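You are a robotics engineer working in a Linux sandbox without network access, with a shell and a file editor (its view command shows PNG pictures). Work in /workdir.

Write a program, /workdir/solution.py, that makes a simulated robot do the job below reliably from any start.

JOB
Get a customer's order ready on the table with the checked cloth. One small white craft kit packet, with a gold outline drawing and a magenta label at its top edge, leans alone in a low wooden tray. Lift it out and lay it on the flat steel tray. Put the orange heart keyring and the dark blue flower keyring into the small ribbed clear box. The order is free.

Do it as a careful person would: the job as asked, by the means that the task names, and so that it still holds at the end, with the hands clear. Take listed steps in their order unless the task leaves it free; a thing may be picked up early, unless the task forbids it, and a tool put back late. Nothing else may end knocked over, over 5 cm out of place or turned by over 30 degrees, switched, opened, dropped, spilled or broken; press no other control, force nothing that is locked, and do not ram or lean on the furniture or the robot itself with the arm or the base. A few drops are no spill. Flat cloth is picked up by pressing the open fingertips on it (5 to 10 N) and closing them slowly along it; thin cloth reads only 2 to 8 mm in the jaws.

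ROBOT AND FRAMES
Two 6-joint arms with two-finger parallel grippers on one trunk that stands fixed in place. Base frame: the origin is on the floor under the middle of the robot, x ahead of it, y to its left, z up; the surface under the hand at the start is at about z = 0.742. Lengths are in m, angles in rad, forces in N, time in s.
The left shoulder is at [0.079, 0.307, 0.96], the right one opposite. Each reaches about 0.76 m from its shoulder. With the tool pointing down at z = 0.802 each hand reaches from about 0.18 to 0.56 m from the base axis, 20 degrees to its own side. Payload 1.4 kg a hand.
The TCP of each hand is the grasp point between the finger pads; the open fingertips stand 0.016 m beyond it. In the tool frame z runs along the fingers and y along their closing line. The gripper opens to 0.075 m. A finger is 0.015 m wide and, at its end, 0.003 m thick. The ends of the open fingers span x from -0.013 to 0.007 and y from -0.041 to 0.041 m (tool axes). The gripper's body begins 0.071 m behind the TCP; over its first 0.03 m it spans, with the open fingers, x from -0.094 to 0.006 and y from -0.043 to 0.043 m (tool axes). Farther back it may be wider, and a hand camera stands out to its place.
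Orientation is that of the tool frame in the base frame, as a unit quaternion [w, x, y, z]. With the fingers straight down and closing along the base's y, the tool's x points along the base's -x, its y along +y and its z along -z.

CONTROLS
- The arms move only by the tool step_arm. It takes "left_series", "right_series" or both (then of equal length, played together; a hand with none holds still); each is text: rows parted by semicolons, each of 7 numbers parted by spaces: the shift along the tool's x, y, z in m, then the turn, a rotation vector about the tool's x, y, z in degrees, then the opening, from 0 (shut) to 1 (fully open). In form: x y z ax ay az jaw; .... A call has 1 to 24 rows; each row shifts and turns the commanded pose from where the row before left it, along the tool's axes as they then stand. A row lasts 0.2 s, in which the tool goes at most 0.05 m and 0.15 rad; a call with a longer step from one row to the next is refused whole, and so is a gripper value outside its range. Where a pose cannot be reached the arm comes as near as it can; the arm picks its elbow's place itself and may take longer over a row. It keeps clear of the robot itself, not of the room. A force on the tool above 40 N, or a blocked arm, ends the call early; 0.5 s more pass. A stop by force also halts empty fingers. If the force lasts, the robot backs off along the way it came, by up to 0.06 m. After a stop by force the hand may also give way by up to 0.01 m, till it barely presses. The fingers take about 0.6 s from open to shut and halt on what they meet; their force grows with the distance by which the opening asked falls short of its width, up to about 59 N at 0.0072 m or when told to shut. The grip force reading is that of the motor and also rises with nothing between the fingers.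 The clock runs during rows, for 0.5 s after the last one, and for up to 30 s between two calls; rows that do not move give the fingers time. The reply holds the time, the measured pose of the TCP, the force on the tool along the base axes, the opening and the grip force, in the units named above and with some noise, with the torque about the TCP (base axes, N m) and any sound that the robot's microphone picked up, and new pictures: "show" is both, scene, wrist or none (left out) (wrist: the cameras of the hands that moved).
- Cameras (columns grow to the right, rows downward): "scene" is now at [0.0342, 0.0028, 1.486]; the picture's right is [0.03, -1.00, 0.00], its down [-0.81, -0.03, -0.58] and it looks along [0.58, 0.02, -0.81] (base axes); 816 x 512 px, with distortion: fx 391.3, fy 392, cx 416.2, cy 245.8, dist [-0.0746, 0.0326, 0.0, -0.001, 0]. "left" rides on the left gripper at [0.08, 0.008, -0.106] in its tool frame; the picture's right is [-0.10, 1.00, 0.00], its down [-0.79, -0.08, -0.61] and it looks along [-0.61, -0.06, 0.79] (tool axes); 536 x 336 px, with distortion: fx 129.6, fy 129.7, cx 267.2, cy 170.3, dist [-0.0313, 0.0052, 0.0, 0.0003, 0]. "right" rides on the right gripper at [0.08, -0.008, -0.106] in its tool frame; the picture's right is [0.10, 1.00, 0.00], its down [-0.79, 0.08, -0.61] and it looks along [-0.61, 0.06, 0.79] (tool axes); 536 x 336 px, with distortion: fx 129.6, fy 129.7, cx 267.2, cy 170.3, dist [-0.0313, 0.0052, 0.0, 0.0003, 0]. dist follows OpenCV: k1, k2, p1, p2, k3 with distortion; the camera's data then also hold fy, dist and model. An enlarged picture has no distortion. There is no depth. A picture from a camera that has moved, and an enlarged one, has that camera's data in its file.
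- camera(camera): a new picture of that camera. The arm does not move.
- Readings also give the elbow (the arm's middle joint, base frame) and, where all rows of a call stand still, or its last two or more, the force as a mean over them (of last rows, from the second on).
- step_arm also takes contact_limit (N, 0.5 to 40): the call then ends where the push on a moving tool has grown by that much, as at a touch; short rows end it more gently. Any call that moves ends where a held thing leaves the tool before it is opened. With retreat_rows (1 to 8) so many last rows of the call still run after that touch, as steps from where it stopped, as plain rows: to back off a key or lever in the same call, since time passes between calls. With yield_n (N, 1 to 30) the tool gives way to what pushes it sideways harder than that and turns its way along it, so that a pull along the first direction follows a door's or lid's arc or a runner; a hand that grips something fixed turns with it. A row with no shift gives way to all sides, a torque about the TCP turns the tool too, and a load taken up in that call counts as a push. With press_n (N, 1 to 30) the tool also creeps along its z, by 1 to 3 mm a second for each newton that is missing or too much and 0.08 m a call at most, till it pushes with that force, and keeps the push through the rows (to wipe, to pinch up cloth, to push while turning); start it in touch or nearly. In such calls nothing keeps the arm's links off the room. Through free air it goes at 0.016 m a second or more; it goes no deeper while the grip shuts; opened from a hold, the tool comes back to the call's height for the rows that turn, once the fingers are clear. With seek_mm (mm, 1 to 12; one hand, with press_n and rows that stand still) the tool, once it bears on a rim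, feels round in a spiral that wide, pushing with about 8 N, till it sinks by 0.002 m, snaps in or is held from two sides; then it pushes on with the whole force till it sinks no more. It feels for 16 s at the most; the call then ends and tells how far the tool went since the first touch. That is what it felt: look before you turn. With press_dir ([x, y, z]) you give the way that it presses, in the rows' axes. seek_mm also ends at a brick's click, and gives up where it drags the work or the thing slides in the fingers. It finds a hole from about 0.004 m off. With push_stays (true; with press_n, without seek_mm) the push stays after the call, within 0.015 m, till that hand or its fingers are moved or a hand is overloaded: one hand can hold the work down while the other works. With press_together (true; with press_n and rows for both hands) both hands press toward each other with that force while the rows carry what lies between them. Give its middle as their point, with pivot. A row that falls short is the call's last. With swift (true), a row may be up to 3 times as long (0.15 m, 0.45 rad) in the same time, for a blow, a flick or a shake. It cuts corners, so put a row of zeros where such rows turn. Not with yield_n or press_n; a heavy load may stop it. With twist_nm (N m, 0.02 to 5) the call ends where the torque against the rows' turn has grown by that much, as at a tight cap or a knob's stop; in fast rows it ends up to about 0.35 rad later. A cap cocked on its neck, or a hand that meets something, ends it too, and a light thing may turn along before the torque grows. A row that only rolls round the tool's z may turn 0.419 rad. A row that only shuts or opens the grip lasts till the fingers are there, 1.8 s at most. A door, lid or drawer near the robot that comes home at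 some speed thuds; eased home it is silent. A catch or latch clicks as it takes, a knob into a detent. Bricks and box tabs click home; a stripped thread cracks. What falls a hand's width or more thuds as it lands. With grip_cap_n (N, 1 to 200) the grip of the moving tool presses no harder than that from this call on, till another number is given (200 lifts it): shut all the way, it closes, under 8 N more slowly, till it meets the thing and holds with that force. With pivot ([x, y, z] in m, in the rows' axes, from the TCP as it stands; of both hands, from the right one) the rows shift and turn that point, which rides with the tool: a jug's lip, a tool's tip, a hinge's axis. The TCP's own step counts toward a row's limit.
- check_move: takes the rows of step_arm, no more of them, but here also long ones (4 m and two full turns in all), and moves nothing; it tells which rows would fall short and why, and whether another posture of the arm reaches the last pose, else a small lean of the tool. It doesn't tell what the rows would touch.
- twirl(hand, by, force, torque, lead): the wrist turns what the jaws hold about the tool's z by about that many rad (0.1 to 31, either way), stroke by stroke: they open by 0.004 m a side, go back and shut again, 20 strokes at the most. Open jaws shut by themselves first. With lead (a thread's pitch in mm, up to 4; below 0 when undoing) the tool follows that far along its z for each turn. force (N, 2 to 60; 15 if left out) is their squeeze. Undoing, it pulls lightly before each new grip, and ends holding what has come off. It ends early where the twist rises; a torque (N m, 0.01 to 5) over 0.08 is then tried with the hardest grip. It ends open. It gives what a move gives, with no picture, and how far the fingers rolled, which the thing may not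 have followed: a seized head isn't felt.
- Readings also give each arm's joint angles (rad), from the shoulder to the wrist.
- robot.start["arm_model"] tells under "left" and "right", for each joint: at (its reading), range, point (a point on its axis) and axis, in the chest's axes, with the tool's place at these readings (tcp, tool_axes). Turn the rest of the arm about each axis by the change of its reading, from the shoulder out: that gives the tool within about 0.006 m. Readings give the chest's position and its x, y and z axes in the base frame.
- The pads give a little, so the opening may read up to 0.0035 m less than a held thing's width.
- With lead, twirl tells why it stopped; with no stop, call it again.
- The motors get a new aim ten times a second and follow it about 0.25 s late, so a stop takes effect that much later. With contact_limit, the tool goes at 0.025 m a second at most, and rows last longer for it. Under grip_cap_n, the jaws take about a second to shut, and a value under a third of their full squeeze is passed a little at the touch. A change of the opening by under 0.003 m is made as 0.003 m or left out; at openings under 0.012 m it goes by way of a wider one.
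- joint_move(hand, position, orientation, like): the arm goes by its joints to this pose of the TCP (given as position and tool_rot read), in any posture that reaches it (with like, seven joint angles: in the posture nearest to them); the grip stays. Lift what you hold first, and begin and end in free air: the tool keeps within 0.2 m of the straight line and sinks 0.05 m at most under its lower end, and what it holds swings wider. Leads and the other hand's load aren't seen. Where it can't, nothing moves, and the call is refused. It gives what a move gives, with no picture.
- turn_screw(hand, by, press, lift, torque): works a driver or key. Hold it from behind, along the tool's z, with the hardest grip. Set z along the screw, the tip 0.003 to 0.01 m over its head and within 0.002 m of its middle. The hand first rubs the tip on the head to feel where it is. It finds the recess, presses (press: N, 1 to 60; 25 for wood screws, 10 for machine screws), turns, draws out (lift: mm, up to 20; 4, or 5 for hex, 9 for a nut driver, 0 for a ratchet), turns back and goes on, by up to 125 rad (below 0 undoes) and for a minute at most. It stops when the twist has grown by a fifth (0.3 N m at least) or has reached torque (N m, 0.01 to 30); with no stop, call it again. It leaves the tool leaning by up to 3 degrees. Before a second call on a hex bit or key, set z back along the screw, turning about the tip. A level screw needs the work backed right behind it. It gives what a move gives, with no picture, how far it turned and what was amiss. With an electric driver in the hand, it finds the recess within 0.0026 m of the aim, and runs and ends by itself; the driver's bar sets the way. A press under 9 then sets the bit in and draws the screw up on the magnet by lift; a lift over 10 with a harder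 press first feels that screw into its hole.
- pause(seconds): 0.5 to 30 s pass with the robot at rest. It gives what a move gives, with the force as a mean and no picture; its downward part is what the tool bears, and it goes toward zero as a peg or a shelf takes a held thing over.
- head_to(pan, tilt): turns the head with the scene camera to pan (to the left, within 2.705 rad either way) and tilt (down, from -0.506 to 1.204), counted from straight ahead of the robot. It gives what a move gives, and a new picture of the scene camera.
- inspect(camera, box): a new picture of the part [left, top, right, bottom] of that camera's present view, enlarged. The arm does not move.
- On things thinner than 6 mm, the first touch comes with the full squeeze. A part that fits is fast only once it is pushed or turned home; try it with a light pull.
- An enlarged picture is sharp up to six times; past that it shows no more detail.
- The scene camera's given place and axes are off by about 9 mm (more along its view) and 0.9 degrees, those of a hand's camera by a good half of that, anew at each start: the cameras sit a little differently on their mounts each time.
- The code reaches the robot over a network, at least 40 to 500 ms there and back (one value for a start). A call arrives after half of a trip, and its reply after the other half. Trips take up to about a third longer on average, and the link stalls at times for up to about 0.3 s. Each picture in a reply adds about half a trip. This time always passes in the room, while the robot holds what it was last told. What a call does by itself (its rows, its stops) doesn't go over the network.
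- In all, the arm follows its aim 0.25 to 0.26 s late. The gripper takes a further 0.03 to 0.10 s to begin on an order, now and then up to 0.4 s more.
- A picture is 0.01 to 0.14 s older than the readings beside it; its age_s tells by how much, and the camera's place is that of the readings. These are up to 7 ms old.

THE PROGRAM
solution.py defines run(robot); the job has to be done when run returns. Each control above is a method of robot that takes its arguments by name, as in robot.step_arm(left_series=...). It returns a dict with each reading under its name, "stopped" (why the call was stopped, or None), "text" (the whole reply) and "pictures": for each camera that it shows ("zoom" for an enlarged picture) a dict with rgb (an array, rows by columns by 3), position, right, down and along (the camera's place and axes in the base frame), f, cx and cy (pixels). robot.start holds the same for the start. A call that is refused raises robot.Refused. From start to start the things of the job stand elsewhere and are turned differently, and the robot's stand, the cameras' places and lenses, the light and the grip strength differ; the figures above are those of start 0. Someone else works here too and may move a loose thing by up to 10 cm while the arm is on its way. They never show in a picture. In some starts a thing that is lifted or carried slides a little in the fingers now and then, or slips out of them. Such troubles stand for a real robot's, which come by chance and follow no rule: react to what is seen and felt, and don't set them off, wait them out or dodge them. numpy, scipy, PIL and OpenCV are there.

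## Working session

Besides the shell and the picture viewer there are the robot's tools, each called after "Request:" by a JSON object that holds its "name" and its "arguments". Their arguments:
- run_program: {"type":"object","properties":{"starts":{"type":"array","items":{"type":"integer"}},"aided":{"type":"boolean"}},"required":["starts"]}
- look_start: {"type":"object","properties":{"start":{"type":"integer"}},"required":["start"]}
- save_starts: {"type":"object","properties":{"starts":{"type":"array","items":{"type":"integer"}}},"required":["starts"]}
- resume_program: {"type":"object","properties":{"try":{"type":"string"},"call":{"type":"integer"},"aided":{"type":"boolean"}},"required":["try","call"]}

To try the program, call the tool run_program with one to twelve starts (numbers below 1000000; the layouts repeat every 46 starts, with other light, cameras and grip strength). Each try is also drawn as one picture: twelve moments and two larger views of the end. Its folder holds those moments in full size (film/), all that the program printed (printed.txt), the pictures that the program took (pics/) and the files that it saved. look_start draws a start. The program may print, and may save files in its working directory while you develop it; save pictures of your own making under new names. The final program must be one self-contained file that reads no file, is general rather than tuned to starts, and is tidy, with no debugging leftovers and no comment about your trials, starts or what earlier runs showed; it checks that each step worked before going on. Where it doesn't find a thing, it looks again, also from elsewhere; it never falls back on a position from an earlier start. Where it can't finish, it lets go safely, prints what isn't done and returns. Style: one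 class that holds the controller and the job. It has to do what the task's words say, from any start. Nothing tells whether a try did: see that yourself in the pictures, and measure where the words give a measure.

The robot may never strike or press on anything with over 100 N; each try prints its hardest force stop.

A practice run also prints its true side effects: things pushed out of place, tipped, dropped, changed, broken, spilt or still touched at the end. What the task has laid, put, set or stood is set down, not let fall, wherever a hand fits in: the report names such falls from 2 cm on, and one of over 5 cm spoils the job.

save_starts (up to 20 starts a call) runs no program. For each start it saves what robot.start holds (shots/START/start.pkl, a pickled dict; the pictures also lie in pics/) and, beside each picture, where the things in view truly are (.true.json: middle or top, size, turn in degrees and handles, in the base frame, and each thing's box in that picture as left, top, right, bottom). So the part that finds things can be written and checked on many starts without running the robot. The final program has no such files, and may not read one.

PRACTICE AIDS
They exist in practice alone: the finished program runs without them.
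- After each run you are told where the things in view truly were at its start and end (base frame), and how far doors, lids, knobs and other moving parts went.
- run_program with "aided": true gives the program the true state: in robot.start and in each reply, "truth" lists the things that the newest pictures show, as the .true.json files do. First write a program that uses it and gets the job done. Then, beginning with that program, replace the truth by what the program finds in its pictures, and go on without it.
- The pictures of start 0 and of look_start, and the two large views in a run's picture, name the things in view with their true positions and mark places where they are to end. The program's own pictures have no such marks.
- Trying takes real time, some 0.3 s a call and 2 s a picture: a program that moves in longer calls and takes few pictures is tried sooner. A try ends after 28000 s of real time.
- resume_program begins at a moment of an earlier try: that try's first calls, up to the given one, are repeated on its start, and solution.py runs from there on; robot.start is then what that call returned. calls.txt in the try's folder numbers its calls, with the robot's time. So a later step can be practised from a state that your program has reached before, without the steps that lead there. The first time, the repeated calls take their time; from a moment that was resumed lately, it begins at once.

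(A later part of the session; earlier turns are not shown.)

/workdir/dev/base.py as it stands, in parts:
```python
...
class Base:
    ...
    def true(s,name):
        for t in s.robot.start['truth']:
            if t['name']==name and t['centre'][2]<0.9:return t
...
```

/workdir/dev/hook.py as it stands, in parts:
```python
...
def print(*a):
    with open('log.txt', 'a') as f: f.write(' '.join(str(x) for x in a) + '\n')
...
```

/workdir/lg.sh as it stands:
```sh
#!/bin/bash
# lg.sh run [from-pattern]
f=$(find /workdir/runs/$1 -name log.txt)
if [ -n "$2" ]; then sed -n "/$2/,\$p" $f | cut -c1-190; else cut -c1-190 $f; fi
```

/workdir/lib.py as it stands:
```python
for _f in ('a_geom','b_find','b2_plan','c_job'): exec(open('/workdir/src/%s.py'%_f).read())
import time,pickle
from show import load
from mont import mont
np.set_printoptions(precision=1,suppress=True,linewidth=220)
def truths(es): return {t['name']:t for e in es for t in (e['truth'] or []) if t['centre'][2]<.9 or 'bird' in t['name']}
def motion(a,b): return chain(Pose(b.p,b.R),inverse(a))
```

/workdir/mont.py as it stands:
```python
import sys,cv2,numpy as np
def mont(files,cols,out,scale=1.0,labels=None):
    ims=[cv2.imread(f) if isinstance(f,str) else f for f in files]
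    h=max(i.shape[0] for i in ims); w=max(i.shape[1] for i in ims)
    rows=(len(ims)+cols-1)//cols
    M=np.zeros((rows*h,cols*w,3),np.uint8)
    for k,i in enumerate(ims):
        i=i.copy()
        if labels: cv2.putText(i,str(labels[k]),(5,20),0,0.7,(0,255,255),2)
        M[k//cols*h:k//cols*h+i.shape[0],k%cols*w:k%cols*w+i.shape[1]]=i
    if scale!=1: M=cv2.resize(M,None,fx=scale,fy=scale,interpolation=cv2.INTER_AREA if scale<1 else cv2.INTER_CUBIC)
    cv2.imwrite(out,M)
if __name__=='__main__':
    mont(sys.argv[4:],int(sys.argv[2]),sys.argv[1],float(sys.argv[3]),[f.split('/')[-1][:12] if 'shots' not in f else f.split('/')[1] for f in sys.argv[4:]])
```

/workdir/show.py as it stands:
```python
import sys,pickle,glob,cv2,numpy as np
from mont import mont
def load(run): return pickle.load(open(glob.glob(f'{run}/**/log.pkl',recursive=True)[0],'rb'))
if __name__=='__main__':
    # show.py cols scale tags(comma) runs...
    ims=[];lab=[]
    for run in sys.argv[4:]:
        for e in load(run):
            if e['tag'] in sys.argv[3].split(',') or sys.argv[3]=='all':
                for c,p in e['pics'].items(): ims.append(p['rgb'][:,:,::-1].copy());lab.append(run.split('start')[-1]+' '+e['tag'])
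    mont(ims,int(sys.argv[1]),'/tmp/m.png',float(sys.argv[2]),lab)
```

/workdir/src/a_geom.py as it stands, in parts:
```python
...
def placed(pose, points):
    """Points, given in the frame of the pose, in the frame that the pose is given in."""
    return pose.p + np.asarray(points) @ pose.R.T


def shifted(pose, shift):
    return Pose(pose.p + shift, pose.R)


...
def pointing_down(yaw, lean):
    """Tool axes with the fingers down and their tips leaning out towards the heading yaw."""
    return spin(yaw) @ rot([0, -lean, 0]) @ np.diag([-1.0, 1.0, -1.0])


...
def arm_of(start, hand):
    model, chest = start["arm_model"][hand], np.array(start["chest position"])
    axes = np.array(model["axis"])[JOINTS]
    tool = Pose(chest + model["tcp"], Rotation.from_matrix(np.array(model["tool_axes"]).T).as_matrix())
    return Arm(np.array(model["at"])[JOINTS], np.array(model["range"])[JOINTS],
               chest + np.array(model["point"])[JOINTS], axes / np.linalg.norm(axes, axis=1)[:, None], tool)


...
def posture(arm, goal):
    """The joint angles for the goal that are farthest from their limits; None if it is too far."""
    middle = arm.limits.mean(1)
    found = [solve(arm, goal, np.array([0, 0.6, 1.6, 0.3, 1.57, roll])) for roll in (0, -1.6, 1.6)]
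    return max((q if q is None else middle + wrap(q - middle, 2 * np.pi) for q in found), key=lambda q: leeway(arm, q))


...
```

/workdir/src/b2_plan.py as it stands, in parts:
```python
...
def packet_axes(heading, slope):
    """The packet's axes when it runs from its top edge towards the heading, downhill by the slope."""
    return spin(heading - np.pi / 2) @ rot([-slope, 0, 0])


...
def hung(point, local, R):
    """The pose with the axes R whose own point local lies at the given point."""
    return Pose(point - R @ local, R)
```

```bash
cd /workdir; python3 - <<'E'
import json,numpy as np
d=json.load(open('/workdir/shots/7/pics/000_scene.true.json'))
for t in d['things']:
    print(t)
print()
for s in range(36):
    d={t['name']:t for t in json.load(open(f'/workdir/shots/{s}/pics/000_scene.true.json'))['things'] if t['centre'][2]<.9}
    if 'bun tray' not in d: print(s,'no tray');continue
    c=np.array(d['bun tray']['centre'][:2])
    print(s,c,*['%s %s %4d'%(n[:5],np.round(1e3*(np.array(d[n]['centre'][:2])-c)),d[n]['yaw']) if n in d else n[:5]+' ?' for n in('heart keyring','flower keyring','ribbed clear box')], np.round(1e3*(np.array(d['bird small batik kit']['centre'][:2])-c)) if 'bird small batik kit' in d else '')
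E
```

```text
{'name': 'bird small batik kit', 'centre': [0.58, 0.317, 0.827], 'size': [0.218, 0.255, 0.007], 'yaw': 180.0, 'tilt': 37, 'foot_top_z': [0.748, 0.907], 'box': [244, 157, 320, 264]}
{'name': 'bun tray', 'centre': [0.55, 0.1, 0.751], 'size': [0.3, 0.2, 0.018], 'yaw': 180.0, 'tilt': 0, 'foot_top_z': [0.742, 0.76], 'box': [326, 192, 408, 289]}
{'name': 'heart keyring', 'centre': [0.446, -0.076, 0.745], 'size': [0.044, 0.065, 0.007], 'yaw': 86.0, 'tilt': 1, 'foot_top_z': [0.741, 0.749], 'box': [429, 259, 447, 280]}
{'name': 'ribbed clear box', 'centre': [0.453, -0.227, 0.767], 'size': [0.085, 0.085, 0.05], 'yaw': 99.0, 'tilt': 0, 'foot_top_z': [0.742, 0.792], 'box': [477, 249, 523, 282]}
{'name': 'flower keyring', 'centre': [0.592, -0.038, 0.745], 'size': [0.04, 0.063, 0.007], 'yaw': -99.0, 'tilt': 1, 'foot_top_z': [0.741, 0.749], 'box': [413, 215, 428, 234]}
{'name': 'wooden small kit tray', 'centre': [0.56, 0.32, 0.82], 'size': [0.28, 0.215, 0.156], 'yaw': 180.0, 'tilt': 0, 'foot_top_z': [0.742, 0.898], 'box': [226, 167, 335, 283]}
{'name': 'heart keyring', 'centre': [0.738, -0.036, 0.949], 'size': [0.044, 0.065, 0.007], 'yaw': -141.0, 'tilt': 1, 'foot_top_z': [0.945, 0.953], 'box': [410, 122, 430, 135]}

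0 [0.5 0. ] heart [-139. -199.] -116 flowe [  38. -186.]  -65 ribbe [ -95. -338.] -125 [ 29. 217.]
1 [0.5 0. ] heart [ -37. -143.]   90 flowe [  34. -234.] -102 ribbe [-114. -346.]  112 [ 29. 217.]
2 [0.55 0.05] heart [-104. -221.]  135 flowe [  10. -170.]   73 ribbe [ -15. -329.] -120 [ 30. 217.]
3 [0.55 0.05] heart [ -44. -201.]  -55 flowe [  46. -252.]  135 ribbe [ -75. -320.]  144 [ 30. 217.]
4 [0.55 0.  ] heart [ -87. -156.] -121 flowe [  37. -259.]   -3 ribbe [ -74. -260.]   86 [ 29. 217.]
5 [0.5  0.05] heart [ -79. -208.]   19 flowe [  14. -186.]  157 ribbe [  25. -331.]  161 [ 30. 217.]
6 [0.5 0. ] heart [-132. -153.]   63 flowe [  42. -156.]   -1 ribbe [ -73. -254.] -174 [ 29. 217.]
7 [0.55 0.1 ] heart [-104. -176.]   86 flowe [  42. -138.]  -99 ribbe [ -97. -327.]   99 [ 30. 217.]
8 [0.5  0.05] heart [ -58. -176.] -149 flowe [  42. -243.]  -49 ribbe [-118. -348.] -120 [ 30. 217.]
9 [0.55 0.05] heart [ -68. -173.]  168 flowe [  46. -142.]  -76 ribbe [ -15. -325.]  106 [ 30. 217.]
10 [0.55 0.  ] heart [-138. -175.] -128 flowe [  31. -155.]  166 ribbe [  21. -332.]  -26 [ 29. 217.]
11 [0.55 0.1 ] heart [ -94. -233.]   37 flowe [  -5. -160.] -130 ribbe [ -10. -343.]  -96 [ 30. 217.]
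12 [0.55 0.  ] heart [-108. -222.]  -88 flowe [ -10. -188.]  -75 ribbe [  -3. -330.]  177 [ 29. 217.]
13 [0.45 0.  ] heart [-136. -272.]  -22 flowe [  43. -198.]   33 ribbe [ -13. -333.] -131 [ 29. 217.]
14 [0.55 0.  ] heart [-124. -189.] -107 flowe [  23. -149.]  160 ribbe [-100. -279.]  -83 [ 29. 217.]
15 [0.5 0.1] heart [-111. -197.]  -72 flowe [  28. -202.] -108 ribbe [ -32. -358.]  109 [ 30. 217.]
16 [0.55 0.05] heart [-133. -204.]   46 flowe [  27. -167.] -107 ribbe [ -47. -347.]  -67 [ 30. 217.]
17 [0.45 0.  ] heart [-133. -204.] -160 flowe [  28. -184.]  -17 ribbe [ -25. -351.]  117 [ 29. 217.]
18 [0.5  0.05] heart [-132. -183.]   98 flowe [ -46. -157.] -126 ribbe [  15. -328.]  -17 [ 30. 217.]
19 [0.5  0.05] heart [-121. -141.]  100 flowe [  45. -328.]  -33 ribbe [-118. -278.] -176 [ 30. 217.]
20 [0.5 0.1] heart [-131. -166.]  -86 flowe [   9. -181.]  -84 ribbe [ -84. -334.]  -26 [ 30. 217.]
21 [0.55 0.05] heart [ -78. -179.]   52 flowe [  50. -196.]  -96 ribbe [ -19. -332.] -173 [ 30. 217.]
22 [0.5  0.05] heart [-112. -321.]   46 flowe [  53. -161.] -158 ribbe [  24. -263.]  -80 [ 30. 217.]
23 [0.5 0. ] heart [ -99. -239.]  -11 flowe [ -50. -146.]  114 ribbe [  29. -316.]  102 [ 29. 217.]
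24 [0.5  0.05] heart [-146. -204.]  174 flowe [  39. -228.]  -92 ribbe [  18. -329.]   90 [ 30. 217.]
25 [0.5  0.05] heart [-103. -150.]   66 flowe [  36. -156.] -161 ribbe [  -4. -321.]  -70 [ 30. 217.]
26 [0.5 0.1] heart [ -88. -161.]   83 flowe [  -2. -164.]  148 ribbe [  33. -320.]   -5 [ 30. 217.]
27 [0.45 0.05] heart [ -81. -181.] -119 flowe [  24. -157.]  155 ribbe [ -67. -332.]  113 [ 30. 217.]
28 [0.5  0.05] heart [-149. -165.] -176 flowe [  13. -196.]  -60 ribbe [ -43. -353.]   20 [ 30. 217.]
29 [0.5  0.05] heart [ -89. -167.] -167 flowe [  45. -196.] -130 ribbe [ -19. -322.]   -1 [ 30. 217.]
30 [0.5 0. ] heart [-134. -310.]  156 flowe [   8. -206.] -169 ribbe [ -19. -328.]  144 [ 29. 217.]
31 [0.55 0.05] heart [ -59. -177.]   68 flowe [  25. -162.] -176 ribbe [ -34. -330.] -147 [ 30. 217.]
32 [0.5 0. ] heart [ -65. -170.]  107 flowe [  20. -189.]  -97 ribbe [  -8. -306.]   59 [ 29. 217.]
33 [0.5  0.05] heart [ -34. -198.]  124 flowe [  43. -286.]   -1 ribbe [ -88. -312.]  -72 [ 30. 217.]
34 [0.5 0.1] heart [ -97. -205.]  -73 flowe [  21. -160.] -124 ribbe [  25. -300.] -119 [ 30. 217.]
35 [0.5  0.05] heart [-134. -176.]  136 flowe [  43. -256.]  -88 ribbe [ -84. -310.]  174 [ 30. 217.]
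```

```bash
cd /workdir; cat > t11.py <<'E'
from lib import *
st=pickle.load(open('shots/0/start.pkl','rb'))
arm=arm_of(st,'left')
print(np.degrees(arm.limits).T)
for sx,sy in [(.45,0),(.45,.05),(.45,.1),(.5,0),(.5,.1),(.55,0),(.55,.05),(.55,.1)]:
    c=np.array([sx+.02,sy+.217,.827])
    packet=Pose(c,packet_axes(np.pi/2,np.radians(37.3)))
    for lean in (.26,.4,.5):
        finger=hung(placed(packet,[-0.006,0.075,0]),[0,0,TIP],pointing_down(0,lean))
        out=[]
        for sh in ([0,0,.12],[0,0,.08],[0,0,0],[0,-.07,0],[-.03,-.01,.12],[-.05,-.01,.10]):
            q=posture(arm,shifted(finger,np.array(sh)))
            out.append('None' if q is None else '%3d/%5.2f'%(np.degrees(q[2]),min((q - arm.limits[:, 0]).min(), (arm.limits[:, 1] - q).min())))
        print(sx,sy,lean,1e3*finger.p,*out)
E
python3 t11.py; ./lg.sh 012_start4 see_packet | head -0; grep -n "push_up\|take_packet\|Setback" runs/012_start4/log.txt | tail -5
```

```text
[[-148.  -88.    2.  -88.    2. -118.]
 [ 173.  118.  175.   88.  178.  118.]]
0.45 0 0.26 [459.9 276.7 797. ]  87/ 0.62  93/ 0.76 102/ 1.04  98/ 1.01  96/ 0.66 105/ 0.76
0.45 0 0.4 [457.8 276.7 796.3]  99/ 0.83 105/ 0.98 113/ 1.08 109/ 1.14 106/ 0.86 115/ 0.95
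0.45 0 0.5 [456.3 276.7 795.6] 107/ 0.99 112/ 1.08 120/ 0.95 117/ 1.01 114/ 1.00 122/ 0.92
0.45 0.05 0.26 [459.9 326.7 797. ]  87/ 0.62  93/ 0.76 102/ 1.04 101/ 1.03  96/ 0.66 105/ 0.76
0.45 0.05 0.4 [457.8 326.7 796.3]  99/ 0.83 105/ 0.98 113/ 1.08 112/ 1.09 107/ 0.86 115/ 0.95
0.45 0.05 0.5 [456.3 326.7 795.6] 107/ 0.98 112/ 1.08 120/ 0.95 119/ 0.96 114/ 1.01 122/ 0.92
0.45 0.1 0.26 [459.9 376.7 797. ]  85/ 0.60  91/ 0.75  99/ 1.02 102/ 1.04  94/ 0.65 103/ 0.75
0.45 0.1 0.4 [457.8 376.7 796.3]  97/ 0.82 103/ 0.96 110/ 1.12 113/ 1.08 105/ 0.85 113/ 0.94
0.45 0.1 0.5 [456.3 376.7 795.6] 104/ 0.97 110/ 1.12 118/ 0.99 120/ 0.95 112/ 0.99 120/ 0.95
0.5 0 0.26 [509.9 276.7 797. ]  68/ 0.50  76/ 0.65  85/ 0.91  81/ 0.88  80/ 0.58  90/ 0.69
0.5 0 0.4 [507.8 276.7 796.3]  83/ 0.75  90/ 0.90  98/ 1.16  94/ 1.13  93/ 0.80 102/ 0.91
0.5 0 0.5 [506.3 276.7 795.6]  93/ 0.92  98/ 1.07 106/ 1.20 103/ 1.26 101/ 0.96 109/ 1.06
0.5 0.1 0.26 [509.9 376.7 797. ]  66/ 0.48  73/ 0.63  82/ 0.89  85/ 0.91  78/ 0.57  89/ 0.68
0.5 0.1 0.4 [507.8 376.7 796.3]  81/ 0.73  87/ 0.88  95/ 1.14  98/ 1.17  91/ 0.79 100/ 0.89
0.5 0.1 0.5 [506.3 376.7 795.6]  90/ 0.91  96/ 1.05 104/ 1.24 106/ 1.20 100/ 0.95 108/ 1.05
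0.55 0 0.26 [559.9 276.7 797. ]  39/ 0.29  51/ 0.47  63/ 0.74  59/ 0.70  59/ 0.44  72/ 0.58
0.55 0 0.4 [557.8 276.7 796.3]  63/ 0.62  71/ 0.77  80/ 1.03  76/ 0.99  76/ 0.71  86/ 0.82
0.55 0 0.5 [556.3 276.7 795.6]  75/ 0.82  82/ 0.97  90/ 1.22  86/ 1.19  86/ 0.89  95/ 1.00
0.55 0.05 0.26 [559.9 326.7 797. ]  39/ 0.29  51/ 0.47  63/ 0.74  62/ 0.73  59/ 0.44  72/ 0.58
0.55 0.05 0.4 [557.8 326.7 796.3]  63/ 0.62  71/ 0.77  80/ 1.02  79/ 1.02  76/ 0.71  87/ 0.83
0.55 0.05 0.5 [556.3 326.7 795.6]  75/ 0.82  82/ 0.96  89/ 1.22  89/ 1.22  86/ 0.89  96/ 1.00
0.55 0.1 0.26 [559.9 376.7 797. ]  34/ 0.24  47/ 0.44  60/ 0.71  63/ 0.74  57/ 0.42  70/ 0.56
0.55 0.1 0.4 [557.8 376.7 796.3]  60/ 0.60  68/ 0.75  77/ 1.00  80/ 1.03  74/ 0.69  85/ 0.81
0.55 0.1 0.5 [556.3 376.7 795.6]  73/ 0.80  79/ 0.94  87/ 1.20  90/ 1.22  85/ 0.87  94/ 0.98
70:Setback: the fingers missed the dark blue flower keyring
87:Setback: the fingers missed the dark blue flower keyring
119:Setback: the left hand can't reach that far
```

```bash
cd /workdir; ./lg.sh 012_start4 | sed -n '110,125p'; ./lg.sh 011_start4 | tail -12; python3 - <<'E'
from lib import *
st=pickle.load(open('shots/4/start.pkl','rb'))
print(st['left_position'],st['left_joint angles'])
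E
```

```text
83 160s grip<drop_charm<stow r [ 483.9 -262.1  776.3] F [-3. -1.  2.] open 46.4 0N  
84 162s follow<drop_charm<stow r [ 485.8 -262.   857.6] F [ 4.  0. -2.] open 46.4 0N  
   fit_errors n15 dq [ 0.2 -0.1 -0.3  0.5  1.2 -1.9] base [16.8 -0.  -2.8] cam [-0.2 -0.2 -0. ] [-2.9 -1.5  6.2] res [1.4 2.9 1.1] last [-0.4 -0.7  0.1]
   shows_in_box True
87 164s follow<rise<park r [ 485.  -262.5  872.3] F [-1.  0. -2.] open 46.4 0N  
88 167s follow<travel<park r [ 200.8 -521.4  981.5] F [-1.  2. -3.] open 46.4 0N  
   find_tray [566.   -4.   -0.6]
   find_packet [596.5 213.7 827.9] [89.7 37.2] [81. 95.]
   find_packet [597.1 213.8 827.1] [89.6 37.2] [96. 95.]
Setback: the left hand can't reach that far
   NOTE failed [579. 217. 827.] 180.0 37
   NOTE end [579. 217. 827.] 180.0 37
88 175s follow<travel<take_packet r [ 494.2 -408.4  965.2] F [-0. -0.  1.] open 54.1 0N  
89 180s follow<travel<take_packet r [522.  -87.8 960.2] F [2. 2. 0.] open 54.1 0N  
90 182s follow<take_packet<serve_packet r [593.5  43.7 954.2] F [-6. -4.  2.] open 54.1 0N  
91 183s follow<settle<take_packet r [595.   65.4 947.4] F [-9. -5.  1.] open 54.1 0N  
92 184s follow<settle<take_packet r [596.4  64.1 947.3] F [-4. -1. -0.] open 54.1 0N  
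   settled [ 0.6  0.4 -0.7] [0.  0.1 0.1] q [  25.   46.   88.  -19.   37. -110.]
93 185s follow<settle<take_packet r [601.4  92.5 941.7] F [-7. -4.  1.] open 54.1 0N  
   settled [0.3 0.3 1.4] [ 0.1 -0.2 -0.2] q [  28.   50.   82.  -19.   40. -108.]
   NOTE grasp [584. 169. 846.] 180.0 49
95 189s grip<take_packet<serve_packet r [602.5  92.2 936.3] F [-1. -2.  1.] open 18.6 11N  
Setback: the left hand can't reach that far
   NOTE end [584. 172. 849.] -180.0 50
[0.2872, 0.4224, 0.9823] [-0.417, 0.096, 0.0, 1.716, 1.33, 1.581, -0.417]
```

```bash
cd /workdir
python3 - <<'E'
from lib import *
ims=[];lab=[]
for s in (2,13,5,3):
    es=load(f'runs/012_start{s}')
    for i,e in enumerate(es):
        if e['tag']=='look_into' and e['r']['right_finger_force']>5:
            ims.append(e['pics']['zoom']['rgb'][:,:,::-1].copy());lab.append('%d %.1f'%(s,1e3*e['r']['right_opening']))
print([i.shape for i in ims])
mont(ims[:8],4,'/tmp/m.png',0.42,lab)
E
```

```text
[(332, 536, 3), (332, 536, 3), (332, 536, 3), (332, 536, 3), (332, 536, 3), (332, 536, 3), (332, 536, 3), (332, 536, 3), (332, 536, 3), (332, 536, 3)]
```

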